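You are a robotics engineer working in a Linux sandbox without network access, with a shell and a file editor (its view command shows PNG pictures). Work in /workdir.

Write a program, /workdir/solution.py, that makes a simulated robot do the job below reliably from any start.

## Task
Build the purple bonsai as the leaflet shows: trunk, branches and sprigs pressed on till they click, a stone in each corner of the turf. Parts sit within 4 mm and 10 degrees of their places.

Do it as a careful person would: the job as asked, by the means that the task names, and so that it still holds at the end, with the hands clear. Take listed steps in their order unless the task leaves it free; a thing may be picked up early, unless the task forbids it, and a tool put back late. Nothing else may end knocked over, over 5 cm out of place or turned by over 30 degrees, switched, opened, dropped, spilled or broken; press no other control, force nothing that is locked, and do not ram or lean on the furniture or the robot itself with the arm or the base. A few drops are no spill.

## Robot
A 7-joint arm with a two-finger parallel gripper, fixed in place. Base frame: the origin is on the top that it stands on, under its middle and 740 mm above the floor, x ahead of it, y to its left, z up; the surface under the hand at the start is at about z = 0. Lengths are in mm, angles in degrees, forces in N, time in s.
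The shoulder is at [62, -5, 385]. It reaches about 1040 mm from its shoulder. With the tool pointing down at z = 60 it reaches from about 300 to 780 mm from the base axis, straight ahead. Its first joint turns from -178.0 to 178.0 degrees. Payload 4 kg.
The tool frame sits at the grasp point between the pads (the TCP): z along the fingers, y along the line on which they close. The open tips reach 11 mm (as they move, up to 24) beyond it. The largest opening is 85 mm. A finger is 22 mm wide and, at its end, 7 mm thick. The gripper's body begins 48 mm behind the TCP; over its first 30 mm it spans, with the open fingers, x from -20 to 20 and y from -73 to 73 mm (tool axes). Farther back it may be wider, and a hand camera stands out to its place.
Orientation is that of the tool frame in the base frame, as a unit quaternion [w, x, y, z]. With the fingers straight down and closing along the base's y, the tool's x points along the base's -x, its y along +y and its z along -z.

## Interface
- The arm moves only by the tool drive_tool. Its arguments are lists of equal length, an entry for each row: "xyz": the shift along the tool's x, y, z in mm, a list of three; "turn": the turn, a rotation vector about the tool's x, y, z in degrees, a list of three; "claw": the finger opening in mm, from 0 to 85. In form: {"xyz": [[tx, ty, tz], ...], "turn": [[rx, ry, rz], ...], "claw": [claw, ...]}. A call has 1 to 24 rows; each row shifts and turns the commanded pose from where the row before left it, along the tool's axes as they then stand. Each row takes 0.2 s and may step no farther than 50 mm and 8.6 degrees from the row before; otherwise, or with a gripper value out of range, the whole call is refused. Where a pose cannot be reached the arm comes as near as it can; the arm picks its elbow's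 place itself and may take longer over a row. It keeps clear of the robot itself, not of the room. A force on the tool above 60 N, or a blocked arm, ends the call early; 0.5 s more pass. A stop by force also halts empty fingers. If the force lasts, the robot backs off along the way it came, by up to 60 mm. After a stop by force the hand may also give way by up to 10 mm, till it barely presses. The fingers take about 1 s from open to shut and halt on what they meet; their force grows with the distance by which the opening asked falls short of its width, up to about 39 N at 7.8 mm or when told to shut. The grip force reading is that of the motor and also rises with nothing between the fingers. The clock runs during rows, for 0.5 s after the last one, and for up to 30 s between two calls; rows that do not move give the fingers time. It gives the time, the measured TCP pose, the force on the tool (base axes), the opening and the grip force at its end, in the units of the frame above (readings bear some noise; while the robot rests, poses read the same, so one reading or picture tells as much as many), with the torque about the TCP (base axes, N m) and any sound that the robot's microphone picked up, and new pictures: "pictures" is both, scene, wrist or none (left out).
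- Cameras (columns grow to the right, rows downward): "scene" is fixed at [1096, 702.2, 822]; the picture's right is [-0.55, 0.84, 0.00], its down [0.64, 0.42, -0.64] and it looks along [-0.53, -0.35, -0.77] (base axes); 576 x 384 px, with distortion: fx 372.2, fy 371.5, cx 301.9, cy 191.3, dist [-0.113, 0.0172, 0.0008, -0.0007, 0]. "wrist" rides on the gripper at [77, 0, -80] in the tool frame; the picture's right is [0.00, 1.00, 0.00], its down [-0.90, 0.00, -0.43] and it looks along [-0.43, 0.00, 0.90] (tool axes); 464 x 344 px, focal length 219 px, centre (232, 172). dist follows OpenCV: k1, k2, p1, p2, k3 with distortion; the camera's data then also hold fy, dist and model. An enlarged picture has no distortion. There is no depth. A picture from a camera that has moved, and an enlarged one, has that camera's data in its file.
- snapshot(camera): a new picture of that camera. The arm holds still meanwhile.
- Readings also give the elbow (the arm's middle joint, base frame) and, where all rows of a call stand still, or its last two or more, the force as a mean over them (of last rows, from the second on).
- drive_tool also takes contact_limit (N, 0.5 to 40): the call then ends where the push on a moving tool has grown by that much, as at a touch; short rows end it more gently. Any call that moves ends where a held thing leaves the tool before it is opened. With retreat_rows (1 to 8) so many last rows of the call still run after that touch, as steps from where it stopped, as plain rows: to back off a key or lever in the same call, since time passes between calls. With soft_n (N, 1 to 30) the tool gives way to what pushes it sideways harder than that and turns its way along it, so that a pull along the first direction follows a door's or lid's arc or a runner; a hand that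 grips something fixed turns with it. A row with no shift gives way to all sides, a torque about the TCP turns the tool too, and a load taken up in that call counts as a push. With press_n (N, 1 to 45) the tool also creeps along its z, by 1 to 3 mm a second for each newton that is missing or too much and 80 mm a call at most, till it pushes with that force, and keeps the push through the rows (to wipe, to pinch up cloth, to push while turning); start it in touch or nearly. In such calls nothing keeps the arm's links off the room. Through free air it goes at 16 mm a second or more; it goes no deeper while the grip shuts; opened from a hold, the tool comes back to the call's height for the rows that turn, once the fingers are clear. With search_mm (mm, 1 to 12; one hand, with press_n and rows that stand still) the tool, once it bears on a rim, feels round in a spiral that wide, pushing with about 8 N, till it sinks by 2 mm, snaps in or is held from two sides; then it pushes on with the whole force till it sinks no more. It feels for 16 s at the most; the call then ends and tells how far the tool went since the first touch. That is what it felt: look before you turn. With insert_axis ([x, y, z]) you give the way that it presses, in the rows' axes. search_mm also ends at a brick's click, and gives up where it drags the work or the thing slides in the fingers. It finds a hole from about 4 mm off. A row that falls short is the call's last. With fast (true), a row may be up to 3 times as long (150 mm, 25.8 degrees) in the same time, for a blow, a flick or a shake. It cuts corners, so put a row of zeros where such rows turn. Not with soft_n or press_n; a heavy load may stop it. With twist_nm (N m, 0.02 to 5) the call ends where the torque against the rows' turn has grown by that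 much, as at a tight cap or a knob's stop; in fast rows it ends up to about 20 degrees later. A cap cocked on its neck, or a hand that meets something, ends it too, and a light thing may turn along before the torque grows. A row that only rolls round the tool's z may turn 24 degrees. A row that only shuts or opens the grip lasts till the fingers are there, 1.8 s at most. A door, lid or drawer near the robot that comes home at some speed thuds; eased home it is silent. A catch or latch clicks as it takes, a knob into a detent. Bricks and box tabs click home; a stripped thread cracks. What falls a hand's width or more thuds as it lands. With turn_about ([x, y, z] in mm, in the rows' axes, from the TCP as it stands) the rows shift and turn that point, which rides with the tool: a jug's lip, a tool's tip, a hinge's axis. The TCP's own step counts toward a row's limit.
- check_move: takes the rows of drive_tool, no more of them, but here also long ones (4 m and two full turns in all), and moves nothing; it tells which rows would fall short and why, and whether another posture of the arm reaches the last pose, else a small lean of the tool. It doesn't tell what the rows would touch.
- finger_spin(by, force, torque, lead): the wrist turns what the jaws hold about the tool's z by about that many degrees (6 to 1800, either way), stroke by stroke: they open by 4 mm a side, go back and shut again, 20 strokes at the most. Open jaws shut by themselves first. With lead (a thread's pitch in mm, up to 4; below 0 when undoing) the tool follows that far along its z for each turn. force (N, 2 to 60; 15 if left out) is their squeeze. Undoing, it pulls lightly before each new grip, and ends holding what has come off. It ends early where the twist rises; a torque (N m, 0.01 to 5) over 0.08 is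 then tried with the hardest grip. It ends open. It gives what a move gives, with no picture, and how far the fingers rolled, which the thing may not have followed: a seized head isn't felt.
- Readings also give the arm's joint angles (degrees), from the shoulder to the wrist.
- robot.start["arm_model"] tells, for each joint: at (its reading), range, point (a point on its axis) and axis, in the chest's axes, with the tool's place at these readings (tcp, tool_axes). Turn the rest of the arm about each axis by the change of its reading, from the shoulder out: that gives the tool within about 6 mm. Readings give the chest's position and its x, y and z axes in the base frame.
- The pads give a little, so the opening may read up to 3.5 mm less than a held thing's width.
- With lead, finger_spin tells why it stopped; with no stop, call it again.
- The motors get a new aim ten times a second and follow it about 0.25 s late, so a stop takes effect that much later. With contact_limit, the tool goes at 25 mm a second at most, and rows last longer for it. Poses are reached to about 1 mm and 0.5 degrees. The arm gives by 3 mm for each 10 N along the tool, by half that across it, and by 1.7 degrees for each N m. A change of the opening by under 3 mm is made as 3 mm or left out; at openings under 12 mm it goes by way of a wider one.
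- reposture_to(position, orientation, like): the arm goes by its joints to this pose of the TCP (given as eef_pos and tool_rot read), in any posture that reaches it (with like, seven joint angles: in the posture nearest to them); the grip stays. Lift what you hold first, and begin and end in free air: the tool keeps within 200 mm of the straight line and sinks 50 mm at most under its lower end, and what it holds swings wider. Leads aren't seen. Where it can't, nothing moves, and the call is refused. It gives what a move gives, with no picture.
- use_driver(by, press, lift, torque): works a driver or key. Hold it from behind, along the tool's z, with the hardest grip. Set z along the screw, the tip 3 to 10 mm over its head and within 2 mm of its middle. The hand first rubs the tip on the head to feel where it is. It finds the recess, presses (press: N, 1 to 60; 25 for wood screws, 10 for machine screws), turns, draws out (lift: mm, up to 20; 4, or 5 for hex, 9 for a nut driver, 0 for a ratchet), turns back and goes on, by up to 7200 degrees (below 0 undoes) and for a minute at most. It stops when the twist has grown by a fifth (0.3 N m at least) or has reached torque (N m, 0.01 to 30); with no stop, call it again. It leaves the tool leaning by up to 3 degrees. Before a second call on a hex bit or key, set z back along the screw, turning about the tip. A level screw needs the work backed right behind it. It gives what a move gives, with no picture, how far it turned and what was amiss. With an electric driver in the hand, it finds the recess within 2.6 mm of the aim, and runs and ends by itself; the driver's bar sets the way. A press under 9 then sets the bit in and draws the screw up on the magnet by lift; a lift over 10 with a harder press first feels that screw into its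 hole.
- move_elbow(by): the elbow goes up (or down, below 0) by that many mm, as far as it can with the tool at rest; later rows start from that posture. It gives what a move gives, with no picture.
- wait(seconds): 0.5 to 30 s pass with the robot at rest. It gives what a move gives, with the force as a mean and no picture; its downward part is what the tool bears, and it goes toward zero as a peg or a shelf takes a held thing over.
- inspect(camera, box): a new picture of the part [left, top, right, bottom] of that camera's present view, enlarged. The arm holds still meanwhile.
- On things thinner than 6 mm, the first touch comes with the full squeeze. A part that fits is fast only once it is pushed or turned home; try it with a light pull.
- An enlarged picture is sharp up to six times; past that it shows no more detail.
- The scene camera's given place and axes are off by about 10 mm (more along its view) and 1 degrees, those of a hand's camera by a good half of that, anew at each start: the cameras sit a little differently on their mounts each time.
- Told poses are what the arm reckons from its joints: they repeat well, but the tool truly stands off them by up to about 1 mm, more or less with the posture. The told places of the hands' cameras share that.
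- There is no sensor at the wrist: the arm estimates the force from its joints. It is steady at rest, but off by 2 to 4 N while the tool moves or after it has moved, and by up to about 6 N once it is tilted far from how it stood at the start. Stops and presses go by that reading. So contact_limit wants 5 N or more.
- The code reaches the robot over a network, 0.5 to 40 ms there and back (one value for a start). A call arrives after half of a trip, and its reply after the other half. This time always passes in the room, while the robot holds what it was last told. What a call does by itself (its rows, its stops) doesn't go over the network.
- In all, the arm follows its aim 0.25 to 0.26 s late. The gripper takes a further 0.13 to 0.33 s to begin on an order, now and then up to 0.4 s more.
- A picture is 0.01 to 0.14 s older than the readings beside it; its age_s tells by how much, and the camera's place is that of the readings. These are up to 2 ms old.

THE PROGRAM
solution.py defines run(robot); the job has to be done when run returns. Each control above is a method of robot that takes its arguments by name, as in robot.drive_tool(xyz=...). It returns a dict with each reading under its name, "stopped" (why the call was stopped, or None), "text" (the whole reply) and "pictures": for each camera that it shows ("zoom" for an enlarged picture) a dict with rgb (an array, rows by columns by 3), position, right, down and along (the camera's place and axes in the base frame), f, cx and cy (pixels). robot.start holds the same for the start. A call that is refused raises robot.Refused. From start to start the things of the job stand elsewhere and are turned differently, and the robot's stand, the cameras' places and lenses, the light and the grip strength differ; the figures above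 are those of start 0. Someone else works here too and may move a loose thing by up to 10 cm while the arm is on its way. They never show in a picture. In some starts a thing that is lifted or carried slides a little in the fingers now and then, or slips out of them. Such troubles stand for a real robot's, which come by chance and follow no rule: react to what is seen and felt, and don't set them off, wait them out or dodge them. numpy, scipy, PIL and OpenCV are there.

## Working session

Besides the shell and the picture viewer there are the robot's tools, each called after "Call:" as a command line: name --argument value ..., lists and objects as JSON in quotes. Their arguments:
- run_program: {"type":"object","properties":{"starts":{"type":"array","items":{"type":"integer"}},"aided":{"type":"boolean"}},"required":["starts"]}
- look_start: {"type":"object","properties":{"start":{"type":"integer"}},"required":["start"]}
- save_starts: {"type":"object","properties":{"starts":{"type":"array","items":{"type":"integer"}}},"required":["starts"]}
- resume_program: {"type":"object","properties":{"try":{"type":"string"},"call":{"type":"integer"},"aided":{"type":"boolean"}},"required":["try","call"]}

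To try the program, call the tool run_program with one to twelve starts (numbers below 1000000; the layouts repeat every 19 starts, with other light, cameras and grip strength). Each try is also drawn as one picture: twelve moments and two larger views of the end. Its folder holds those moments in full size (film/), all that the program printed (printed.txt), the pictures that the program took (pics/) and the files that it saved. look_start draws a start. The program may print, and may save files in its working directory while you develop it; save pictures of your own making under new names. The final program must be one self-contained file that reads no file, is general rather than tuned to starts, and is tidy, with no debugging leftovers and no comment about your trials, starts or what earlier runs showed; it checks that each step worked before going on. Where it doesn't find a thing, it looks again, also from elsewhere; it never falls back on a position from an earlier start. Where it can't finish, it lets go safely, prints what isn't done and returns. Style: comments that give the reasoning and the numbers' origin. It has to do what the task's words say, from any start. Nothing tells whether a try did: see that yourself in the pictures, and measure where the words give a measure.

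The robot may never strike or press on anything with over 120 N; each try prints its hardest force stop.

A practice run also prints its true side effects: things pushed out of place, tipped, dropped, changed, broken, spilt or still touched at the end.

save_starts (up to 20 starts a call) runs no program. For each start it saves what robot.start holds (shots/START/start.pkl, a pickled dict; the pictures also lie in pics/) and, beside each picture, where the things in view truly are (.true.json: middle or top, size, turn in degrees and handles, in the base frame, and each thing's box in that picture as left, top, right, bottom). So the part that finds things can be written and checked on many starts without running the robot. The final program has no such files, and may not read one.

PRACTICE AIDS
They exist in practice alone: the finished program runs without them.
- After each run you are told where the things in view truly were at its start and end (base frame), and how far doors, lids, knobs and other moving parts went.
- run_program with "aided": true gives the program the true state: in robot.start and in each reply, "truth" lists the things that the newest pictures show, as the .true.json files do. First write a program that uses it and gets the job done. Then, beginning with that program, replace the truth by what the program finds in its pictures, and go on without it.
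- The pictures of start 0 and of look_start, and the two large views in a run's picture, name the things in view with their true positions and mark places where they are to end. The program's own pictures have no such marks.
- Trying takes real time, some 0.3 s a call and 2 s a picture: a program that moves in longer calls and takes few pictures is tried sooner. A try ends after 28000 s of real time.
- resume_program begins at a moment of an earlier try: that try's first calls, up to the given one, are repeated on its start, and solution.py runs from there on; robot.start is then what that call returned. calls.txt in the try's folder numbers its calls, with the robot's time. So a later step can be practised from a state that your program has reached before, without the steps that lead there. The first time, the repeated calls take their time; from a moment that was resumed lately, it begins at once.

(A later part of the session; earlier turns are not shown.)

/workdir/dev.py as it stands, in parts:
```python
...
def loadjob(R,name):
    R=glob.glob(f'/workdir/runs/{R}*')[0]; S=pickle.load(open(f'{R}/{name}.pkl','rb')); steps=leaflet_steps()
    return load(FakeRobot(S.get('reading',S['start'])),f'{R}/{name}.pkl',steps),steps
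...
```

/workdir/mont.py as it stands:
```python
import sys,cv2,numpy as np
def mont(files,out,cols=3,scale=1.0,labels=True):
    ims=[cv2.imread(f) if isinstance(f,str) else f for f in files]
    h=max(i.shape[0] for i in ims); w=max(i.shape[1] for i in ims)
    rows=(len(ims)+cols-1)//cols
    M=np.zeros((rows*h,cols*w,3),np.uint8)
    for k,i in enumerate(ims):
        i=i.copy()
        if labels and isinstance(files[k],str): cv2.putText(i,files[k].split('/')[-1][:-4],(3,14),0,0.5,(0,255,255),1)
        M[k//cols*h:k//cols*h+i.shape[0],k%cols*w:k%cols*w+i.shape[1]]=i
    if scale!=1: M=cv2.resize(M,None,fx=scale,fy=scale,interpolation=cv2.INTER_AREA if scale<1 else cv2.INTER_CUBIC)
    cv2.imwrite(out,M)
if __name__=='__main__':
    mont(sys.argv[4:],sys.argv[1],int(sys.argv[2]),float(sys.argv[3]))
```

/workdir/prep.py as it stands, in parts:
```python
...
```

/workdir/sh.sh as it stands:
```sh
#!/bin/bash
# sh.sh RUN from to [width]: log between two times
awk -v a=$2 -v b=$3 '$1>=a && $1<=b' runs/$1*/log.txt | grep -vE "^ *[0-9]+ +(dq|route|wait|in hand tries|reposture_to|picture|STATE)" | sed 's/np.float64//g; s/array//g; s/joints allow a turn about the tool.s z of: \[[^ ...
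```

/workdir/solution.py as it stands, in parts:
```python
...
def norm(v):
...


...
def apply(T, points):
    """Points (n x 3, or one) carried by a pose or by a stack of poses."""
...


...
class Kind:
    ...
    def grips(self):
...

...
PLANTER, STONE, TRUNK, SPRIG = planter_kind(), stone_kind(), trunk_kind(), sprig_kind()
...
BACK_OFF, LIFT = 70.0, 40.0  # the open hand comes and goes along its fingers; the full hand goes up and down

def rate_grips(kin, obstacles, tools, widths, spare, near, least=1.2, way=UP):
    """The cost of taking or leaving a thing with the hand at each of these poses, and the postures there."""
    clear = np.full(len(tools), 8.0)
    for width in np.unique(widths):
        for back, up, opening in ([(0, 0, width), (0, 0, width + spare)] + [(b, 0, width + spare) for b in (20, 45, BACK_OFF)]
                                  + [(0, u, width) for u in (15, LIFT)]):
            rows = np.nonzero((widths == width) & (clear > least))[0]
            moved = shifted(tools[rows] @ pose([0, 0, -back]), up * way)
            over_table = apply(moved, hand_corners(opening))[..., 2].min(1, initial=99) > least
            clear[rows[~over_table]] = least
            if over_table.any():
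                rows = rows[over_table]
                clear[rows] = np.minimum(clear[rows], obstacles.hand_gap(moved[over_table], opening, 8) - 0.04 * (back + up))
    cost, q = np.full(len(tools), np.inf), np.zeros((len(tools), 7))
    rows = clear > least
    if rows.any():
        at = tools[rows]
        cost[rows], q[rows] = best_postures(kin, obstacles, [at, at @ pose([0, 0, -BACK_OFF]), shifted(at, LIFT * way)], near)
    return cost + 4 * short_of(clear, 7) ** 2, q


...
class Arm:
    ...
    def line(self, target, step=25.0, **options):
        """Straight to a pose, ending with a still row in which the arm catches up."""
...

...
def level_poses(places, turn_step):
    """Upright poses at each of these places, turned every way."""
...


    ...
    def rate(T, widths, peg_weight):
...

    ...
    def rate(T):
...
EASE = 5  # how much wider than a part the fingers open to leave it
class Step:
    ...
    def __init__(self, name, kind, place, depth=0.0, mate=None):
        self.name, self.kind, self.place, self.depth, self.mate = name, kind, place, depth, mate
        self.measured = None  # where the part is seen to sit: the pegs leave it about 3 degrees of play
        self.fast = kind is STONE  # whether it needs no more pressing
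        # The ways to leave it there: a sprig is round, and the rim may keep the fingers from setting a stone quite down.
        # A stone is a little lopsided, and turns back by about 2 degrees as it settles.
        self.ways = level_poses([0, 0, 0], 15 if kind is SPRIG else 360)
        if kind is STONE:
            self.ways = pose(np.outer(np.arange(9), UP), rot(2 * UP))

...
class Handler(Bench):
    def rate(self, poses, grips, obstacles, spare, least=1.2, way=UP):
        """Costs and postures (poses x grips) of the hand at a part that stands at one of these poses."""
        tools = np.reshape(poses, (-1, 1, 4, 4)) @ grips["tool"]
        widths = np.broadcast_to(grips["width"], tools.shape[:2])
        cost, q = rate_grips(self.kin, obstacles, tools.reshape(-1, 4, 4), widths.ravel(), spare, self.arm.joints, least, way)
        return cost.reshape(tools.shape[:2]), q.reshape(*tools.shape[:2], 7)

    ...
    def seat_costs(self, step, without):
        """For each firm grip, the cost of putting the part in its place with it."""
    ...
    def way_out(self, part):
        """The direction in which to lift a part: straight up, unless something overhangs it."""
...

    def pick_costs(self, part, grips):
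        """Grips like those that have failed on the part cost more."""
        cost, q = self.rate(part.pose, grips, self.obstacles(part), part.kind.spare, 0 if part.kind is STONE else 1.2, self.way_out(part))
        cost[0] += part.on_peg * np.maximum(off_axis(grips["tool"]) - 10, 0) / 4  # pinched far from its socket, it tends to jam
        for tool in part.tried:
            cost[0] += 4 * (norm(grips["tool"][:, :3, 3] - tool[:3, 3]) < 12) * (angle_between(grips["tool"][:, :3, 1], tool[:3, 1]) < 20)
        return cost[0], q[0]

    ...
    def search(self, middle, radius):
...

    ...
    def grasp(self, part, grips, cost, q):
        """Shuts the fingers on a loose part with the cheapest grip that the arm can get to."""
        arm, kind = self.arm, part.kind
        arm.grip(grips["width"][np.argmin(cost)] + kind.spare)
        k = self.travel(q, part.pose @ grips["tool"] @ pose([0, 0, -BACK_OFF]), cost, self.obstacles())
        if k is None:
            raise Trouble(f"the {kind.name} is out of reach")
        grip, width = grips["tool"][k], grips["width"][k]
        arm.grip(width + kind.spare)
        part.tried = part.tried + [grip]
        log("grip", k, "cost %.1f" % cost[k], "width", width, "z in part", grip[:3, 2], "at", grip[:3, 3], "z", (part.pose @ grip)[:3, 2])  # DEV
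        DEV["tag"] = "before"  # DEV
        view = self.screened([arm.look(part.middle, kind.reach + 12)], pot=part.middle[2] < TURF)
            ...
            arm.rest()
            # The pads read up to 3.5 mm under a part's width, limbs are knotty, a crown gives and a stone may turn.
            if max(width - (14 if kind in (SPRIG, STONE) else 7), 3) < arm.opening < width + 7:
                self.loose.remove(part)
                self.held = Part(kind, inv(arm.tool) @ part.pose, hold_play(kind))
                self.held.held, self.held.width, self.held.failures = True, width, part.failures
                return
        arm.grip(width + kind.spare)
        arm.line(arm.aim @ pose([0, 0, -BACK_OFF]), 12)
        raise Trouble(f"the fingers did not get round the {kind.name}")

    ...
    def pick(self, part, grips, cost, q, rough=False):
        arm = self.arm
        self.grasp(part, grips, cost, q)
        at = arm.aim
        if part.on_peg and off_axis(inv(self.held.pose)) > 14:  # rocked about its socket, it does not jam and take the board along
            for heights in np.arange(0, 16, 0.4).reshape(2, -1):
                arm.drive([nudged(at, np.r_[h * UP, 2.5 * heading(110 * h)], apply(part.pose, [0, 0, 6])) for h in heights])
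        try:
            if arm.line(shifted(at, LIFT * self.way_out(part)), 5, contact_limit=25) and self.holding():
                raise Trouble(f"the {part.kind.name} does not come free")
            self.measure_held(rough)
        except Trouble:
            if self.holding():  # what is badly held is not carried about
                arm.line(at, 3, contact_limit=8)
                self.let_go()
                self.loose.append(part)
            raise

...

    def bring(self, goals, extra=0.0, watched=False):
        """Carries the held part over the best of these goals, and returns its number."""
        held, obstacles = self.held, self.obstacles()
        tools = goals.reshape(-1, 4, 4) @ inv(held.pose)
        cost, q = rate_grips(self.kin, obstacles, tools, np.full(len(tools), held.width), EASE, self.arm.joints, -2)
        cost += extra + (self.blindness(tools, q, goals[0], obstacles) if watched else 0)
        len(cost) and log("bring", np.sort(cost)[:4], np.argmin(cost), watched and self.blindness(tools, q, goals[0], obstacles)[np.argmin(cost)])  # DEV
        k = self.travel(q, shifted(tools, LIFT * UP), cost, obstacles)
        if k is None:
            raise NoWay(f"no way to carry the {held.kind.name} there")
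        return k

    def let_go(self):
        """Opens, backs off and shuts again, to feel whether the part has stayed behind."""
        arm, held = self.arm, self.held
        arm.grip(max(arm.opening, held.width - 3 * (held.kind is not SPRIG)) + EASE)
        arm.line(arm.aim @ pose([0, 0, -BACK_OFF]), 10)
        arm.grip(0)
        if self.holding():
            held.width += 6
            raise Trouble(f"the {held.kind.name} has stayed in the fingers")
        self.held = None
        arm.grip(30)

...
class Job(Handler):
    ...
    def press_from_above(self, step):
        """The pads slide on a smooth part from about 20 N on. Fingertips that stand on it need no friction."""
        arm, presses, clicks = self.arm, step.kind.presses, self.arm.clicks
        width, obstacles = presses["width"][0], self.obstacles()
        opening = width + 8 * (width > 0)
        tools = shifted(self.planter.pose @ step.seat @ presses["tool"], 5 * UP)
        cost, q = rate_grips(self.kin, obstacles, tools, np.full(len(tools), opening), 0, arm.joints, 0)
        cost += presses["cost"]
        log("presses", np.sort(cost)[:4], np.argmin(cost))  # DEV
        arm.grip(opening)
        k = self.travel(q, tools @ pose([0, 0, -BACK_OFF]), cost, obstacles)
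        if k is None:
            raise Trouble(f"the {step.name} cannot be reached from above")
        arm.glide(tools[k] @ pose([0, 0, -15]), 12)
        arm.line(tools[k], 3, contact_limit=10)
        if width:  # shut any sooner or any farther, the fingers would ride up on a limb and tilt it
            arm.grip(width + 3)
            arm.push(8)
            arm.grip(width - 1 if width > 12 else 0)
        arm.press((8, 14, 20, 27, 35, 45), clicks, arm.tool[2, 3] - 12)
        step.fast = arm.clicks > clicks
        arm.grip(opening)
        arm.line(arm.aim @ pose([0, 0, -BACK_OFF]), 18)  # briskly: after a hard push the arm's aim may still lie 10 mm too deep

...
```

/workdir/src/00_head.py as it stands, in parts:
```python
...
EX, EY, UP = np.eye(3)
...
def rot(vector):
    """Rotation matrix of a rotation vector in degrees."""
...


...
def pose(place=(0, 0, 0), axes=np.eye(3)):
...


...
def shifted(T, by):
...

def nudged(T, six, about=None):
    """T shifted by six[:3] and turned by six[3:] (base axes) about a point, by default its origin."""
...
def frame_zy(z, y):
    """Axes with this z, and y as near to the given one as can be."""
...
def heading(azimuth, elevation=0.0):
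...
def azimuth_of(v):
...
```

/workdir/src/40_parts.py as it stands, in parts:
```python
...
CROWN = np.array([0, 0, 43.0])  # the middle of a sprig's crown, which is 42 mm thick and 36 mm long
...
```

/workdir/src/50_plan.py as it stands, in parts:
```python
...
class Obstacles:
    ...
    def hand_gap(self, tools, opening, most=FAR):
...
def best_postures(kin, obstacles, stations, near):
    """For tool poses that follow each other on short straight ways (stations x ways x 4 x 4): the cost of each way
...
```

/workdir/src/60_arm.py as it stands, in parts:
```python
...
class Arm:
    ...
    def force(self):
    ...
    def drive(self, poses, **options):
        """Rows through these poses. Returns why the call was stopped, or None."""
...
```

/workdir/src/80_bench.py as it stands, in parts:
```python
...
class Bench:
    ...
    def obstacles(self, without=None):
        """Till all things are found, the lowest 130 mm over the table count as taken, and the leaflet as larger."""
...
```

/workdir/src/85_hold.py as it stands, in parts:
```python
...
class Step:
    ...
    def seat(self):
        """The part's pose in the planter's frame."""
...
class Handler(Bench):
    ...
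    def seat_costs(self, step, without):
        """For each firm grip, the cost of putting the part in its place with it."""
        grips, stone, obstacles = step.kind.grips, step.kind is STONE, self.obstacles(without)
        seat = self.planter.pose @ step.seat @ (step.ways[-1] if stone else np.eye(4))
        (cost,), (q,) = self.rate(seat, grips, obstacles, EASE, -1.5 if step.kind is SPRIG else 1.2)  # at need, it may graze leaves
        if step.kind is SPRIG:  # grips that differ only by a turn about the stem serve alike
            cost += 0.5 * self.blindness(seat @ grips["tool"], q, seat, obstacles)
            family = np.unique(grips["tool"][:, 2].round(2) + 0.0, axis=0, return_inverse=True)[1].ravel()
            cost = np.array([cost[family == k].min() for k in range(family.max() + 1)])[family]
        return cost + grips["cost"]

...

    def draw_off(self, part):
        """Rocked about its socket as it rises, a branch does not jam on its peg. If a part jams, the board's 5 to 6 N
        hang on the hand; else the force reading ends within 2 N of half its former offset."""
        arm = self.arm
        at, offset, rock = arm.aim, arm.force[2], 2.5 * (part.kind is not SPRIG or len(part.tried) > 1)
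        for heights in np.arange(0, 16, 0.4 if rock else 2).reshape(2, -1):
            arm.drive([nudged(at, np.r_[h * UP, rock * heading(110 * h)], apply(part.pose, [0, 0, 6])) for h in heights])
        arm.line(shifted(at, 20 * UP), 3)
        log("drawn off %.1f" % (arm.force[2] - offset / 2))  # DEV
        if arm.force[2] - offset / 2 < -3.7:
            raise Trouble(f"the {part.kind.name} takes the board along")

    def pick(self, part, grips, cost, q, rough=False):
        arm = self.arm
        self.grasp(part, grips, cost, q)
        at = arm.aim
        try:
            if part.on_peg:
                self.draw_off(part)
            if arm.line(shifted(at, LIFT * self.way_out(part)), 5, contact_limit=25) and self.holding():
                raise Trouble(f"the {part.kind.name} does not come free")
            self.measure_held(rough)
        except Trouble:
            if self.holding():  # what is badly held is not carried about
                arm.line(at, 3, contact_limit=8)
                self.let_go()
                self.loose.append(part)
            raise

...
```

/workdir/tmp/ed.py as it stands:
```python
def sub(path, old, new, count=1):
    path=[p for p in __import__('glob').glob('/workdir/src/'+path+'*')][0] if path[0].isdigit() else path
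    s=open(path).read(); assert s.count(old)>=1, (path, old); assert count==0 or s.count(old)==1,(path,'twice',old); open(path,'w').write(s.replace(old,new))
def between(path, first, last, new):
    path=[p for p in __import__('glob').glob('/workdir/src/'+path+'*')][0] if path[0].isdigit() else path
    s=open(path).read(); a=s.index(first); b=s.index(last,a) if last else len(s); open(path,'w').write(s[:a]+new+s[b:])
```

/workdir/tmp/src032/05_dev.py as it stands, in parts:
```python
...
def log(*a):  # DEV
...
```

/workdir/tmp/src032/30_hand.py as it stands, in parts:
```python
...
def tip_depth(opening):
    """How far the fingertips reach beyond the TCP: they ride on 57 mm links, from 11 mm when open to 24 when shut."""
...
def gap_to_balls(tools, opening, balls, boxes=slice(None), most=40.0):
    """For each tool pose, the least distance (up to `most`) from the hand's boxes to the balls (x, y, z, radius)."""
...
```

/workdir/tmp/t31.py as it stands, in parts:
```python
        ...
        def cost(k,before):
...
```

```bash
cd /workdir/tmp && cat > e1.py <<'EOF'
from ed import *
between('85', '        # Only a sprig that stands can be taken', '        log("ranks"', '''        ranks = [min((cost + seat_cost).min(), cost.min() + 20, 35) + 4 * part.failures ** 2 for cost, part in zip(costs, parts)]
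''')
EOF
python e1.py; cd .. && PAT=10 ./prep.py - - && cat > tmp/t30.py <<'EOF'
from dev import *
np.set_printoptions(linewidth=250,precision=1,suppress=True)
for R,st in (('037_start70','done13'),('037_start73','done13'),('030_start5','bench')):
    job,steps=loadjob(R,st); job.built=steps[:14]; job.loose=[]
    step=steps[14]; ob=job.obstacles(); seat=job.planter.pose@step.seat
    print(R,seat[:3,3],[ (job.planter.pose@s.seat)[:3,3] for s in steps[8:14]])
    az0=azimuth_of(job.planter.pose[:3,0])-182
    azs=np.arange(70,126,5.0)
    print('az     ',azs)
    for lean in (25,30,38,45):
      for depth in (8,):
        base=pose(CROWN,frame_zy(-UP,EY)@rot([0,lean,0]))@pose([0,0,depth-tip_depth(42)])
        if base[2,0]>0: base=pose(CROWN,frame_zy(-UP,EY)@rot([0,-lean,0]))@pose([0,0,depth-tip_depth(42)])
        a0=azimuth_of(-base[:3,2])
        tools=np.array([pose(seat[:3,3])@pose(axes=rot((a+az0-a0)*UP))@base for a in azs])
        print(lean,'gap ',ob.hand_gap(tools,47,8))
        worst=[int(np.argmin([gap_to_balls(t[None],47,ob.balls,slice(b,b+1))[0] for b in range(16)])) for t in tools]; print('   box ',worst)
        for name,S in (('at',[tools]),('up',[tools,shifted(tools,40*UP)]),('back',[tools,tools@pose([0,0,-70])])):
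            print('   ',name,best_postures(job.kin,ob,S,job.arm.joints)[0])
EOF
python tmp/t30.py; cat src/10_kin.py | sed -n 1,93p
```

```text
2763 solution.py
037_start70 [669.1 185.7 188.2] [array([582.9, 103.2, 210.1]), array([612.2, 150.3, 224.1]), array([550.4, 143.9, 228.3]), array([575.9, 229.4, 230. ]), array([716.1, 221.2, 170.3]), array([672.1, 253.9, 182.5])]
az      [ 70.  75.  80.  85.  90.  95. 100. 105. 110. 115. 120. 125.]
25 gap  [ 8.  8.  8.  8.  6.  2.  1.  0. -3. -7. -7. -9.]
   box  [9, 9, 9, 9, 9, 9, 9, 7, 7, 7, 7, 7]
    at [inf 2.6 0.8 0.2 0.2 0.2 0.2 0.2 0.3 0.3 0.3 0.3]
    up [inf inf 2.7 0.8 0.2 0.2 0.2 0.2 0.3 0.3 0.3 0.3]
    back [inf inf inf inf 2.7 0.4 0.2 0.2 0.3 0.3 0.3 0.3]
30 gap  [ 8.  8.  8.  8.  6.  2. -1. -2. -1. -5. -7. -8.]
   box  [9, 9, 9, 9, 9, 9, 9, 9, 7, 7, 7, 7]
    at [inf inf inf 1.  0.2 0.1 0.2 0.2 0.2 0.3 0.3 0.3]
    up [inf inf inf 2.9 0.7 0.1 0.2 0.2 0.2 0.3 0.3 0.3]
    back [inf inf inf inf inf 1.9 0.2 0.2 0.2 0.3 0.3 0.3]
38 gap  [ 8.  8.  8.  8.  6.  2. -3. -6. -8. -7. -5. -8.]
   box  [5, 4, 0, 9, 9, 9, 9, 9, 9, 9, 7, 7]
    at [inf inf inf inf 1.7 0.1 0.1 0.1 0.2 0.2 0.2 0.3]
    up [inf inf inf inf inf 0.6 0.1 0.1 0.2 0.2 0.2 0.3]
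    back [inf inf inf inf inf inf 1.3 0.1 0.2 0.2 0.2 0.3]
45 gap  [ 7.  8.  8.  8.  6.  2. -3. -8. -9. -9. -9. -9.]
   box  [5, 4, 4, 0, 9, 9, 9, 9, 9, 9, 9, 9]
    at [inf inf inf inf inf 1.1 0.1 0.1 0.1 0.2 0.2 0.2]
    up [inf inf inf inf inf 2.2 0.1 0.1 0.1 0.2 0.2 0.2]
    back [inf inf inf inf inf inf inf 0.3 0.1 0.2 0.2 0.2]
037_start73 [622.3 206.8 188. ] [array([532.9, 126.3, 209.6]), array([564.1, 172.2, 223.6]), array([502.1, 168.3, 227.9]), array([529.7, 253.3, 229.4]), array([670.2, 240.7, 169.5]), array([627.2, 274.8, 181.7])]
az      [ 70.  75.  80.  85.  90.  95. 100. 105. 110. 115. 120. 125.]
25 gap  [ 8.  8.  8.  8.  7.  3.  2.  2. -2. -6. -7. -9.]
   box  [9, 9, 9, 9, 9, 9, 9, 7, 7, 7, 7, 7]
    at [0.6 0.4 0.4 0.4 0.4 0.4 0.5 0.5 0.5 0.5 0.5 0.6]
    up [1.8 1.  0.5 0.4 0.4 0.4 0.5 0.5 0.5 0.5 0.5 0.6]
    back [inf inf inf 1.5 0.6 0.4 0.5 0.5 0.5 0.5 0.5 0.6]
30 gap  [ 8.  8.  8.  8.  7.  3.  0. -1.  0. -4. -7. -7.]
   box  [9, 9, 9, 9, 9, 9, 9, 9, 9, 7, 7, 7]
    at [inf 1.4 0.6 0.4 0.4 0.4 0.4 0.5 0.5 0.5 0.5 0.6]
    up [inf inf 1.5 0.7 0.4 0.4 0.4 0.5 0.5 0.5 0.5 0.6]
    back [inf inf inf inf 1.9 0.6 0.4 0.5 0.5 0.5 0.5 0.6]
38 gap  [ 8.  8.  8.  8.  7.  3. -1. -5. -8. -7. -4. -7.]
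   box  [5, 4, 0, 9, 9, 9, 9, 9, 9, 9, 7, 7]
    at [inf inf inf 1.5 0.5 0.4 0.4 0.4 0.5 0.5 0.5 0.6]
    up [inf inf inf inf 1.  0.4 0.4 0.4 0.5 0.5 0.5 0.6]
    back [inf inf inf inf inf 2.6 0.6 0.4 0.5 0.5 0.5 0.6]
45 gap  [ 7.  8.  8.  8.  7.  3. -1. -7. -9. -9. -9. -9.]
   box  [5, 4, 4, 4, 9, 9, 9, 9, 9, 9, 9, 9]
    at [inf inf inf inf 1.8 0.4 0.4 0.4 0.4 0.5 0.5 0.5]
    up [inf inf inf inf inf 0.9 0.4 0.4 0.4 0.5 0.5 0.5]
    back [inf inf inf inf inf inf 2.  0.5 0.4 0.5 0.5 0.5]
030_start5 [ 555.8 -334.4  187.9] [array([ 442.3, -294.4,  209.9]), array([ 497.5, -299.2,  223.9]), array([ 464.1, -246.9,  227.9]), array([ 551.6, -231.7,  229.9]), array([ 608.8, -360. ,  169.9]), array([ 617.8, -305.9,  181.9])]
az      [ 70.  75.  80.  85.  90.  95. 100. 105. 110. 115. 120. 125.]
25 gap  [ 8.  8.  8.  8.  6.  2.  1.  1. -3. -6. -6. -9.]
   box  [9, 9, 9, 9, 9, 9, 9, 7, 7, 7, 7, 7]
    at [1.6 0.9 0.5 0.5 0.5 0.4 0.4 0.4 0.4 0.3 0.3 0.3]
    up [inf 2.1 1.2 0.7 0.5 0.4 0.4 0.4 0.4 0.3 0.3 0.3]
    back [inf inf inf inf 1.9 0.8 0.4 0.4 0.4 0.3 0.3 0.3]
30 gap  [ 8.  8.  8.  8.  6.  2. -1. -2.  0. -5. -6. -8.]
   box  [9, 9, 9, 9, 9, 9, 9, 9, 9, 7, 7, 7]
    at [inf inf 2.  1.  0.5 0.5 0.5 0.4 0.4 0.4 0.4 0.3]
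    up [inf inf inf 2.  1.  0.5 0.5 0.4 0.4 0.4 0.4 0.3]
    back [inf inf inf inf inf 2.5 0.9 0.4 0.4 0.4 0.4 0.3]
38 gap  [ 8.  8.  8.  8.  6.  2. -2. -6. -8. -7. -5. -7.]
   box  [5, 4, 0, 9, 9, 9, 9, 9, 9, 9, 7, 7]
    at [inf inf inf inf 2.3 0.9 0.5 0.5 0.5 0.4 0.4 0.4]
    up [inf inf inf inf inf 1.6 0.8 0.5 0.5 0.4 0.4 0.4]
    back [inf inf inf inf inf inf inf 1.2 0.5 0.4 0.4 0.4]
45 gap  [ 7.  8.  8.  8.  6.  2. -2. -8. -9. -9. -9. -9.]
   box  [5, 4, 4, 4, 9, 9, 9, 9, 9, 9, 9, 9]
    at [inf inf inf inf inf 2.8 1.  0.6 0.5 0.5 0.4 0.4]
    up [inf inf inf inf inf inf 1.6 0.8 0.5 0.5 0.4 0.4]
    back [inf inf inf inf inf inf inf 3.5 0.9 0.5 0.4 0.4]
# ---------------------------------------------------------------- kinematics

def axis_turns(axis, angles):
    """Rotation matrices about one axis for an array of angles."""
    cross = np.cross(np.eye(3), axis)
    a = np.radians(angles)[..., None, None]
    return np.eye(3) + np.sin(a) * cross + (1 - np.cos(a)) * (cross @ cross)


class Kinematics:
    """The arm of robot.start["arm_model"], brought back to its zero posture (straight up)."""

    def __init__(self, start):
        model = start["arm_model"]
        chest = pose(start["chest position"], np.array(start["chest axes"]).T)
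        points = apply(chest, model["point"])
        axes = unit(np.array(model["axis"]) @ chest[:3, :3].T)
        tool = chest @ pose(model["tcp"], Rotation.from_matrix(np.array(model["tool_axes"]).T).as_matrix())
        for j, angle in enumerate(model["at"]):
            turn = rot(-angle * axes[j])
            undo = pose(points[j] - turn @ points[j], turn)
            points[j + 1:], axes[j + 1:] = apply(undo, points[j + 1:]), axes[j + 1:] @ turn.T
            tool = undo @ tool
        self.points, self.axes, self.tool = points, axes, tool
        self.low, self.high = np.array(model["range"], float).T
        self.shoulder = np.array([points[0, 0], points[0, 1], points[1, 2]])
        self.upper, self.fore = points[3, 2] - points[1, 2], points[5, 2] - points[3, 2]
        self.hand = tool[2, 3] - points[5, 2]

    def chain(self, q):
        """Tool poses, joint points and joint axes for postures q (... x 7)."""
        q = np.asarray(q, float)
        R, p = np.eye(3), np.zeros(3)
        points, axes = [], []
        for j in range(7):
            points.append(np.broadcast_to(R @ self.points[j] + p, q.shape[:-1] + (3,)))
            axes.append(np.broadcast_to(R @ self.axes[j], q.shape[:-1] + (3,)))
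            R = R @ axis_turns(self.axes[j], q[..., j])
            p = points[-1] - R @ self.points[j]
        return pose(p, R) @ self.tool, np.stack(points, -2), np.stack(axes, -2)

    def forward(self, q):
        return self.chain(q)[0]

    def refine(self, T, q, rounds=6):
        """The postures nearest to q that reach T (damped Newton), and by how many mm they miss."""
        q = np.array(q, float)
        for step in range(rounds + 1):
            now, points, axes = self.chain(q)
            turn = 0.5 * np.cross(now[..., :3, :3], T[..., :3, :3], axis=-2).sum(-1)
            error = np.concatenate([T[..., :3, 3] - now[..., :3, 3], 300 * turn], -1)  # 300 mm weigh as 1 rad
            if step == rounds:
                return q, norm(error)
            J = np.concatenate([np.cross(axes, now[..., None, :3, 3] - points), 300 * axes], -1)
            Jt = np.swapaxes(J, -1, -2)
            move = (J @ np.linalg.solve(Jt @ J + 100 * np.eye(6), error[..., None]))[..., 0]
            q = np.clip(q + np.clip(np.degrees(move), -15, 15), self.low, self.high)

    def postures(self, T, swivels=(0, -25, 25, -50, 50)):
        """Closed-form postures (poses x swivels*2 x 7) of the arm without its 12 mm link offsets,
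        for elbows swung so far from straight up and both wrist flips; NaN where out of reach."""
        reach = T[:, :3, 3] - self.hand * T[:, :3, 2] - self.shoulder
        d = norm(reach)
        bend = (d ** 2 - self.upper ** 2 - self.fore ** 2) / (2 * self.upper * self.fore)
        q4 = np.arccos(np.where(np.abs(bend) < 1, bend, np.nan))[:, None]
        lift = np.arctan2(self.fore * np.sin(q4), self.upper + self.fore * np.cos(q4))[..., None]
        line = unit(reach)[:, None]
        side = unit(np.cross(UP, line))
        s = np.radians(swivels)[None, :, None]
        hinge = np.cos(s) * side - np.sin(s) * np.cross(line, side)
        upper = np.cos(lift) * line + np.sin(lift) * np.cross(line, hinge)
        elbow = np.stack([np.cross(hinge, upper), hinge, upper], -1)
        # Of the shoulder's two solutions, the one whose first joint faces the wrist.
        sign = np.where(np.sum(upper[..., :2] * line[..., :2], -1) < 0, -1.0, 1.0)
        q1, q2, q3 = self.euler(elbow, sign)
        wrist = np.swapaxes(elbow @ axis_turns(EY, np.degrees(q4)), -1, -2) @ (T[:, None, :3, :3] @ self.tool[:3, :3].T)
        out = []
        for flip in (1.0, -1.0):
            q5, q6, q7 = self.euler(wrist, flip)
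            out.append(np.stack([q1, q2, -q3, np.broadcast_to(q4, q1.shape), -q5, q6, -q7], -1))
        return np.degrees(np.concatenate(out, 1))

    @staticmethod
    def euler(R, sign):
        """Angles of R = Rz Ry Rz, the middle one with the given sign."""
        return (np.arctan2(sign * R[..., 1, 2], sign * R[..., 0, 2]), sign * np.arccos(np.clip(R[..., 2, 2], -1, 1)),
                np.arctan2(sign * R[..., 2, 1], -sign * R[..., 2, 0]))

    def slack(self, q):
        """Degrees left to the nearest joint limit; NaN postures get a large negative value."""
        return np.nan_to_num(np.minimum(q - self.low, self.high - q).min(-1), nan=-999)
```

```bash
cd /workdir/tmp && cat > e1.py <<'EOF'
from ed import *
between('50', 'def rate_grips(kin, obstacles, tools, widths, spare, near', '            over_table = apply(moved', '''def way_back(tools, upward=False, share=1.0):
    """From a sprig on its pin the open hand rises as it came down, which takes less reach."""
    return shifted(tools, share * (LIFT + 5) * UP) if upward else tools @ pose([0, 0, -share * BACK_OFF])


def rate_grips(kin, obstacles, tools, widths, spare, near, least=1.2, way=UP, upward=False):
    """The cost of taking or leaving a thing with the hand at each of these poses, and the postures there."""
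    clear = np.full(len(tools), 8.0)
    for width in np.unique(widths):
        for back, up, opening in ([(0, 0, width)] + [(share, 0, width + spare) for share in (0, 0.3, 0.65, 1)]
                                  + [(0, u, width) for u in (15, LIFT)]):
            rows = np.nonzero((widths == width) & (clear > least))[0]
            moved = shifted(way_back(tools[rows], upward, back), up * way)
''')
sub('50', '''                clear[rows] = np.minimum(clear[rows], obstacles.hand_gap(moved[over_table], opening, 8) - 0.04 * (back + up))
''', '''                astray = 0.04 * norm((moved[over_table] - tools[rows])[:, :3, 3])  # the farther from the part, the less is known
                clear[rows] = np.minimum(clear[rows], obstacles.hand_gap(moved[over_table], opening, 8) - astray)
''')
sub('50', '[at, at @ pose([0, 0, -BACK_OFF]), shifted(at, LIFT * way)]', '[at, way_back(at, upward), shifted(at, LIFT * way)]')
sub('85', 'level_poses([0, 0, 0], 15 if kind is SPRIG else 360)', 'level_poses([0, 0, 0], 5 if kind is SPRIG else 360)')
sub('85', '''    def rate(self, poses, grips, obstacles, spare, least=1.2, way=UP):''', '''    def rate(self, poses, grips, obstacles, spare, **options):''')
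sub('85', 'widths.ravel(), spare, self.arm.joints, least, way)', 'widths.ravel(), spare, self.arm.joints, **options)')
sub('85', '''        (cost,), (q,) = self.rate(seat, grips, obstacles, EASE, -1.5 if step.kind is SPRIG else 1.2)  # at need, it may graze leaves
''', '''        options = dict(least=-1.5, upward=True) if step.kind is SPRIG else {}  # at need, the hand may graze leaves
        (cost,), (q,) = self.rate(seat, grips, obstacles, EASE, **options)
''')
sub('85', '''part.kind.spare, 0 if part.kind is STONE else 1.2, self.way_out(part))''', '''part.kind.spare, least=0 if part.kind is STONE else 1.2, way=self.way_out(part))''')
sub('85', 'def bring(self, goals, extra=0.0, watched=False):', 'def bring(self, goals, extra=0.0, on_pin=False):')
sub('85', 'EASE, self.arm.joints, -2)', 'EASE, self.arm.joints, -2, upward=on_pin)')
sub('85', 'obstacles) if watched else 0)', 'obstacles) if on_pin else 0)')
sub('85', 'np.argmin(cost), watched and', 'np.argmin(cost), on_pin and')
sub('85', 'def let_go(self):', 'def let_go(self, upward=False):')
sub('85', '''        arm.line(arm.aim @ pose([0, 0, -BACK_OFF]), 10)
''', '''        arm.line(way_back(arm.aim, upward), 10)
''')
sub('85', 'part.pose @ grips["tool"] @ pose([0, 0, -BACK_OFF]), cost', 'way_back(part.pose @ grips["tool"]), cost')
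sub('85', 'arm.line(arm.aim @ pose([0, 0, -BACK_OFF]), 12)', 'arm.line(way_back(arm.aim), 12)')
sub('90', 'tools @ pose([0, 0, -BACK_OFF]), cost, obstacles)', 'way_back(tools), cost, obstacles)')
sub('90', 'arm.line(arm.aim @ pose([0, 0, -BACK_OFF]), 18)  # briskly: after a hard push the arm\'s aim may still lie 10 mm too deep', 'arm.line(way_back(arm.aim), 18)')
sub('90', '''        self.let_go()
        self.built.append(step)''', '''        self.let_go(upward=step.kind is SPRIG)
        self.built.append(step)''')
EOF
python e1.py; cd .. && PAT=10 ./prep.py - - && grep -n "BACK_OFF" solution.py | cut -c1-150; cat > tmp/t31.py <<'EOF'
from dev import *
import glob,re,itertools,time
d={}
for f in sorted(glob.glob('/workdir/runs/*/bench.pkl')):
    m=re.search(r'(\d+)_start(\d+)',f)
    if int(m.group(1))>=30: d[int(m.group(2))%19]=m.group(0)
for lay,R in sorted(d.items()):
    if lay in (1,2,4,12,14,15): continue
    job,steps=loadjob(R,'bench'); job.loose=[]
    T=SPRIG.grips['tool']; rows=(T[:,2,2]>-0.75)|((T[:,2,2]>-0.9)&(T[:,2,0]<0))
    out=[]
    for k,s in enumerate(steps):
        if s.kind is SPRIG:
            job.built=steps[:k]; out.append(job.seat_costs(s,None)[rows].min())
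    print(lay,np.round(out,1),flush=True)
EOF
python tmp/t31.py
```

```text
2770 solution.py
1101:BACK_OFF, LIFT = 70.0, 40.0  # the open hand comes and goes along its fingers; the full hand goes up and down
1106:    return shifted(tools, share * (LIFT + 5) * UP) if upward else tools @ pose([0, 0, -share * BACK_OFF])
0 [0.6 0.9 1.2 0.7 0.5 1.4 1.8 0.9 1.  1.1]
3 [0.4 0.7 0.6 0.6 0.6 0.7 1.3 0.6 0.9 0.8]
5 [0.5 0.5 1.2 0.5 0.4 0.5 2.8 0.6 1.1 1.6]
6 [0.7 1.  1.2 0.7 0.5 1.3 3.3 1.1 1.1 1.4]
7 [0.2 0.8 1.1 0.3 0.7 1.  2.9 0.5 1.9 1.7]
8 [0.6 0.5 0.9 0.6 0.4 0.9 1.6 0.7 0.8 0.8]
9 [0.5 0.5 0.7 0.6 0.4 0.6 0.8 0.6 0.7 0.6]
10 [0.5 0.6 1.2 0.5 0.4 1.1 2.2 0.7 1.  2. ]
11 [0.5 0.6 1.1 0.6 0.7 0.7 1.2 0.6 0.8 0.7]
13 [0.5 0.9 0.9 0.5 0.4 1.3 3.4 0.7 0.8 1. ]
16 [0.5 0.8 0.9 0.6 0.5 1.2 2.6 0.7 0.7 0.9]
17 [0.9 1.  1.4 0.6 0.6 0.9 1.1 0.5 0.9 1.3]
18 [0.5 0.8 0.7 0.2 0.4 1.6 1.5 0.2 0.6 1.1]
```

```bash
cd /workdir && python - <<'EOF'
import re,glob,numpy as np
out=[]
for f in sorted(glob.glob('/workdir/runs/03*/log.txt')):
    L=open(f).read().splitlines()
    for i,l in enumerate(L):
        if re.match(r' *\d+ grip \d+ cost',l):
            seg=L[i:i+22]
            F=[(('25' in mm.group(2)),float(mm.group(4).split(',')[2]),float(mm.group(3).split(',')[2])) for s in seg for mm in [re.search(r'(drive_tool|wait) (\{.*?\}) -> t\d+ \[([^]]*)\] F\[([^]]*)\]',s)] if mm]
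            k=[j for j,x in enumerate(F) if x[0]]
            z=re.search(r' z \[([^]]*)\]',l).group(1).split()
            if k: out.append((F[k[0]][1],F[k[0]-1][1],float(z[2]),'width 42' in l or 'width 48' in l))
o=np.array(out); d=o[:,0]-o[:,1]
for name,m in (('all',d==d),('sprig',o[:,3]>0),('other',o[:,3]==0)):
    print(name,m.sum(),np.sort(d[m])[:22].round(1), 'corr',np.polyfit(o[m,1],o[m,0],1).round(2))
EOF
```

```text
all 728 [-7.4 -7.2 -7.  -6.9 -6.6 -6.5 -6.4 -6.4 -6.3 -6.3 -6.2 -6.1 -6.  -6.
 -5.9 -5.9 -5.9 -5.9 -5.8 -5.8 -5.8 -5.7] corr [ 0.38 -1.23]
sprig 318 [-7.4 -7.2 -7.  -6.9 -6.6 -6.5 -6.4 -6.4 -6.3 -6.3 -6.2 -6.1 -5.9 -5.9
 -5.9 -5.9 -5.8 -5.8 -5.7 -5.7 -5.6 -5.6] corr [ 0.43 -1.54]
other 410 [-6.  -6.  -5.8 -5.7 -5.5 -5.4 -5.4 -5.4 -5.4 -5.3 -5.2 -5.2 -5.2 -5.1
 -5.  -5.  -5.  -4.9 -4.8 -4.8 -4.6 -4.6] corr [ 0.4  -1.13]
```

```bash
cd /workdir/tmp && cat > e1.py <<'EOF'
from ed import *
between('85', '    def draw_off(self, part):', '        arm.line(shifted(at, 20 * UP), 3)', '''    def draw_off(self, part):
        """Rocked about its socket as it rises, a branch does not jam on its square peg. If it does, the board's 6 N
        hang on the hand; else the force reading ends within 2 N of half its former offset."""
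        arm = self.arm
        at, offset = arm.aim, arm.force[2]
        for heights in np.arange(0, 16, 0.4).reshape(2, -1):
            arm.drive([nudged(at, np.r_[h * UP, 2.5 * heading(110 * h)], apply(part.pose, [0, 0, 6])) for h in heights])
''')
sub('85', '''            if part.on_peg:
                self.draw_off(part)''', '''            if part.on_peg and part.kind is not SPRIG:
                self.draw_off(part)''')
sub('85', 'offset / 2 < -3.7', 'offset / 2 < -4')
sub('50', 'share * (LIFT + 5) * UP', 'share * (LIFT + 12) * UP')
EOF
python e1.py; cd ..; ./sh.sh 037_start70 395 470 170 | grep -vE "^ *[0-9]+ +truth" | head -60
```

```text
 396 drive_tool {} -> t484 [618.9, 359.0, 132.2] F[0.3, -2.5, -2.1] w30.0 
 397 ranks [7.8]
 404 trunk [((1.61), (0.67), ([617., 392.,  35.])), ((1.7), (0.77), ([617., 393.,  35.])), ((1.53), (0.56), ([619., 394.,  37.])), ((1.4), (0.49), ([614., 391.,  38.]))]
 404 stock [('trunk', 617, 393, 35, 89)] 14
 405 located match 0.78 467
 405 pick 125 seat 622 both 51 best 3.5
 406 drive_tool {} -> t497 [564.2, 415.5, 160.2] F[-1.9, -0.2, 2.1] w32.9 
 407 grip 1571 cost 3.5 width 21.0 z in part [-0.  -0.5 -0.9] at [ -2.   48.2 108.7] z [ 0.7 -0.5 -0.5]
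 408 sharpened 0.3 0.2 match 0.68 738
 409 drive_tool {} -> t502 [578.6, 423.7, 84.1] F[-1.8, 0.5, 2.7] w32.9 
 410 drive_tool {'contact_limit': 7} -> t504 [604.3, 404.3, 64.8] F[-1.4, 0.4, 1.7] w32.9 
 411 drive_tool {} -> t506 [604.3, 404.4, 64.9] F[-1.3, 0.6, 2.0] w20.9 
 414 drive_tool {'contact_limit': 25} -> t508 [604.3, 404.4, 91.7] F[-1.9, 1.5, 0.8] w0.0  | stopped in row 6: the held thing left the tool
 414 TROUBLE the trunk has slipped out of the fingers
 415 drive_tool {} -> t511 [604.2, 404.4, 91.5] F[-2.5, 1.7, 0.8] w30.0 
 426 trunk [((1.54), (0.57), ([611., 395.,  36.]))]
 426 long branch [((1.53), (0.88), ([847., 257.,  51.])), ((0.86), (0.5), ([854., 386.,  37.])), ((0.89), (0.56), ([855., 389.,  36.])), ((0.55), (0.23), ([645., 360.,  3
 427 short branch [((1.41), (0.85), ([858., 391.,  31.])), ((0.96), (0.48), ([851., 259.,  51.])), ((1.09), (0.57), ([862., 389.,  28.])), ((0.56), (0.28), ([842., 380., 
 428 forked branch [((0.9), (0.47), ([861., 393.,  32.])), ((0.59), (0.34), ([840., 258.,  53.])), ((0.78), (0.49), ([846., 402.,  41.])), ((0.38), (0.12), ([636., 374., 
 428 stock [('trunk', 611, 395, 36, 90), ('long ', 847, 257, 51, 2), ('short', 858, 391, 31, 49), ('forke', 846, 402, 41, 124)] 14
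 428 ranks [3.8]
 437 trunk [((1.78), (0.69), ([610., 394.,  34.])), ((1.8), (0.72), ([611., 394.,  34.])), ((1.19), (0.32), ([603., 391.,  39.]))]
 437 stock [('trunk', 611, 394, 34, 89)] 14
 437 located match 0.71 489
 438 pick 123 seat 622 both 49 best 3.7
 438 drive_tool {} -> t548 [560.7, 386.5, 164.2] F[-2.0, 0.1, 0.9] w32.9 
 443 grip 1494 cost 3.7 width 21.0 z in part [-0.  -0.5 -0.9] at [ -2.   48.2 108.7] z [ 0.7 -0.5 -0.5]
 445 sharpened 0.4 0.2 match 0.68 799
 445 drive_tool {} -> t561 [571.2, 424.8, 85.2] F[-1.3, -0.3, 2.4] w32.9 
 447 drive_tool {'contact_limit': 7} -> t563 [597.5, 405.7, 64.9] F[-3.0, 1.3, 2.5] w32.9 
 448 drive_tool {} -> t564 [596.8, 405.4, 65.9] F[-3.1, 1.1, 2.2] w20.9 
 450 drive_tool {'contact_limit': 25} -> t568 [597.4, 405.3, 104.9] F[-2.9, 1.5, 0.4] w20.9 
 452 in hand [-0.   0.3 -0.2] [-0.3 -0.1 -0.1] match 0.56 149
 453 watch [-0.1  0.1 -0. ] 0.0 match 0.66 128
 453 bring [1.] 0 False
 466 in hand [ 0.1  0.3 -1.3] [-0.2 -0.8  0.2] match 0.50 153
 469 drive_tool {} -> t584 [579.5, 171.4, 197.4] F[-0.1, -2.2, -1.7] w20.9 
 470    registered 0.67 219
 470 line up: held [ 0.3 -0.4  0.7] [ 0.7  0.8 -0.1] match 0.59 [151 106] target [ 0.3 -0.5 -0.5] match 0.01 [0 1] doubt (3, 1.5) pic 85
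 470 aimed [ 0.  0. -0.]
```

```bash
cd /workdir && ./sh.sh 037_start61 640 668 170 | tail -22; echo ------; ./sh.sh 037_start73 1540 1569 170 | tail -22; echo; python tmp/st.py 037 | tail -70
```

```text
 642 check [-0.1 -0.6  0.4] [-0.   0.3 -0.3] match 0.60 0.61 base [ 0.  -0.1 -0.1]
 642    truth [448.0, 240.0, 182.0] -180.0 0 err [0.7 0.1 0.2] az -180 tilt 0
 643 tune scene [ 1.9 -1.6  0.6] match 0.66 608
 643 ===== forked branch
 643 ranks [20.6]
 653 forked branch [((1.71), (0.67), ([753., 163.,  33.])), ((1.13), (0.19), ([755., 165.,  29.])), ((0.85), (0.2), ([750., 160.,  38.])), ((0.84), (0.14), ([753., 152., 
 653 stock [('forke', 753, 163, 33, 59)] 11
 653 located match 0.70 419
 653    truth [752.0, 164.0, 33.0] -28.0 58 err [-0.4  0.   0.4] az 85 tilt 58
 653 pick 14 seat 26 both 0 best inf
 653 detour 4.8 75 29
 655 drive_tool {} -> t770 [727.7, 191.5, 182.8] F[0.2, -1.1, -1.1] w36.1 
 658 grip 3 cost 4.8 width 24.0 z in part [ 0.4 -0.8 -0.5] at [-9.2 17.6 26.4] z [ 0.   0.2 -1. ]
 659 sharpened 0.3 0.2 match 0.74 776
 659    truth [752.0, 164.0, 33.0] -28.0 58 err [-0.5  0.1  0.4] az 85 tilt 58
 660 drive_tool {} -> t778 [728.7, 120.9, 90.3] F[1.6, 0.1, 0.9] w36.1 
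 661 drive_tool {'contact_limit': 7} -> t780 [729.7, 127.0, 53.7] F[0.1, -1.6, 1.7] w36.1 
 663 drive_tool {} -> t782 [729.7, 127.1, 53.7] F[0.1, -1.3, 2.0] w21.1 
 666 drive_tool {'contact_limit': 25} -> t784 [729.2, 126.7, 86.5] F[0.4, -0.9, -0.1] w0.0  | stopped in row 7: the held thing left the tool
 667 TROUBLE the forked branch has slipped out of the fingers
 668 drive_tool {} -> t787 [729.6, 126.8, 86.6] F[0.1, -0.7, 0.2] w29.9 
------
1540 drive_tool {} -> t1700 [348.9, 102.6, 95.3] F[2.1, -2.2, -1.0] w30.1 
1540 ranks [35.  24.8]
1549 stock [('sprig', 355, 55, 21, 90)] 2
1549 located match 0.62 50
1549    truth [359.0, 55.0, 21.0] 75.0 90 err [-1.3 -0.7 -0.2] az 71 tilt 90
1549 pick 4 seat 336 both 0 best inf
1551 detour 6.4 57 196
1552 drive_tool {} -> t1719 [372.1, 88.6, 175.1] F[1.0, -0.4, -0.2] w58.9 
1558 grip 9 cost 6.4 width 45.0 z in part [ 0.8 -0.5 -0.4] at [-16.9  11.8  48.8] z [-0.3  0.1 -0.9]
1560 sharpened 0.9 2.9 match 0.69 94
1560    truth [359.0, 55.0, 21.0] 75.0 90 err [-0.   0.4 -0.2] az 74 tilt 90
1561 drive_tool {} -> t1732 [390.7, 50.3, 76.8] F[1.8, -0.4, 0.1] w58.9 
1562 drive_tool {'contact_limit': 7} -> t1735 [378.3, 52.6, 41.1] F[1.8, 0.1, 0.3] w58.9 
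1564 drive_tool {} -> t1737 [377.4, 52.7, 42.5] F[1.5, -1.2, 3.3] w35.6 
1567 drive_tool {'contact_limit': 25} -> t1740 [377.7, 52.6, 78.3] F[1.4, 0.5, 1.5] w23.6  | stopped in row 8: the held thing left the tool
1568 TROUBLE the sprig has slipped out of the fingers
1569 drive_tool {} -> t1742 [377.8, 52.5, 78.2] F[1.3, 0.4, 1.3] w30.1 

037_start53 p193 h68 t81 CLICK T-1
     p201 h75 t52 T9 CLICK >-1
     p209 h69 t80 T10 >1 CLICK F9
     p217 h55 t76 CLICK T1 X
     p228 h70 t90 T9 >-0 CLICK F9
     p236 h70 t66 T10 >1 F9 CLICK F13
     p252 h56 t27 T9 >1 CLICK F9
037_start56 p129 h70 t67 T10 >4 CLICK >-1
     p137 h61 t67 T12 >12 T12 >12 T10 >10 F9 CLICK F13
     p147 h68 t59 T10 >0 CLICK F9
     p156 h69 t64 CLICK T1
     p164 h67 t77 T10 CLICK >-0
     p172 h71 t62 CLICK T-0
     p184 h70 t75 T11 >10 T8 >1 CLICK F9
     p200 h69 t65 T13 >12 T10 >2 CLICK F9
     p210 h73 t60 T10 >1 CLICK F9
     p222 h45 t55 T3 CLICK F9
037_start61 p125 h65 t102 T10 CLICK >-1
     p133 h68 t73 T0 CLICK F9
     p141 h70 t78 T10 >2 CLICK F9
     p149 h66 t85 T2 CLICK F9
     p157 h74 t98 T11 >8 >1 F9 CLICK F13
     p165 h70 t57 T1 CLICK F9
     p177 h51 t68 CLICK T-0
     p185 h68 t33 T2 F9 CLICK F13
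     p197 h77 t45 CLICK T2 X
     p217 h64 t68 CLICK T0
037_start67 p123 h70 t90 T1 F9 CLICK F13
     p131 h69 t60 T10 >5 CLICK >-1
     p139 h69 t67 T9 >5 >0 F9 CLICK F13
     p147 h78 t60 T2 F9 CLICK F13
     p155 h68 t70 T10 >5 CLICK >-0
     p163 h50 t62 T10 >2 CLICK F9
     p183 h44 t59 T1 F9 CLICK F13
     p195 h69 t55 CLICK T1
     p203 h74 t12 T12 >8 >2 CLICK F9
     p215 h64 t73 T10 >5 >2 F9 CLICK F13
037_start70 p156 h68 t62 T10 >2 F9 CLICK F13
     p164 h67 t78 T9 >2 CLICK F9
     p172 h58 t53 T10 >5 CLICK >-1
     p180 h73 t71 CLICK T-0
     p188 h70 t71 T10 >5 >1 F9 CLICK F13
     p196 h59 t62 T10 >6 >1 F9 CLICK F13 X X X X X X
     p300 h39 t60 T1 F13 CLICK F17
     p308 h52 t86 T10 >10 T1 CLICK F9
     p316 h49 t90 CLICK T-0 X X
037_start73 p118 h72 t83 T9 >0 CLICK F9
     p126 h74 t81 T10 >5 CLICK >-0
     p134 h55 t69 T10 >3 F9 CLICK F13
     p142 h71 t77 T10 >3 CLICK F9
     p150 h79 t81 T2 CLICK F9
     p158 h65 t86 T9 >-0 F9 CLICK F13
     p170 h54 t44 T2 F9 CLICK F13
     p182 h72 t77 T1 F9 CLICK F13 X
     p204 h37 t48 T12 >8 CLICK >0
     p216 h65 t84 CLICK T-1
```

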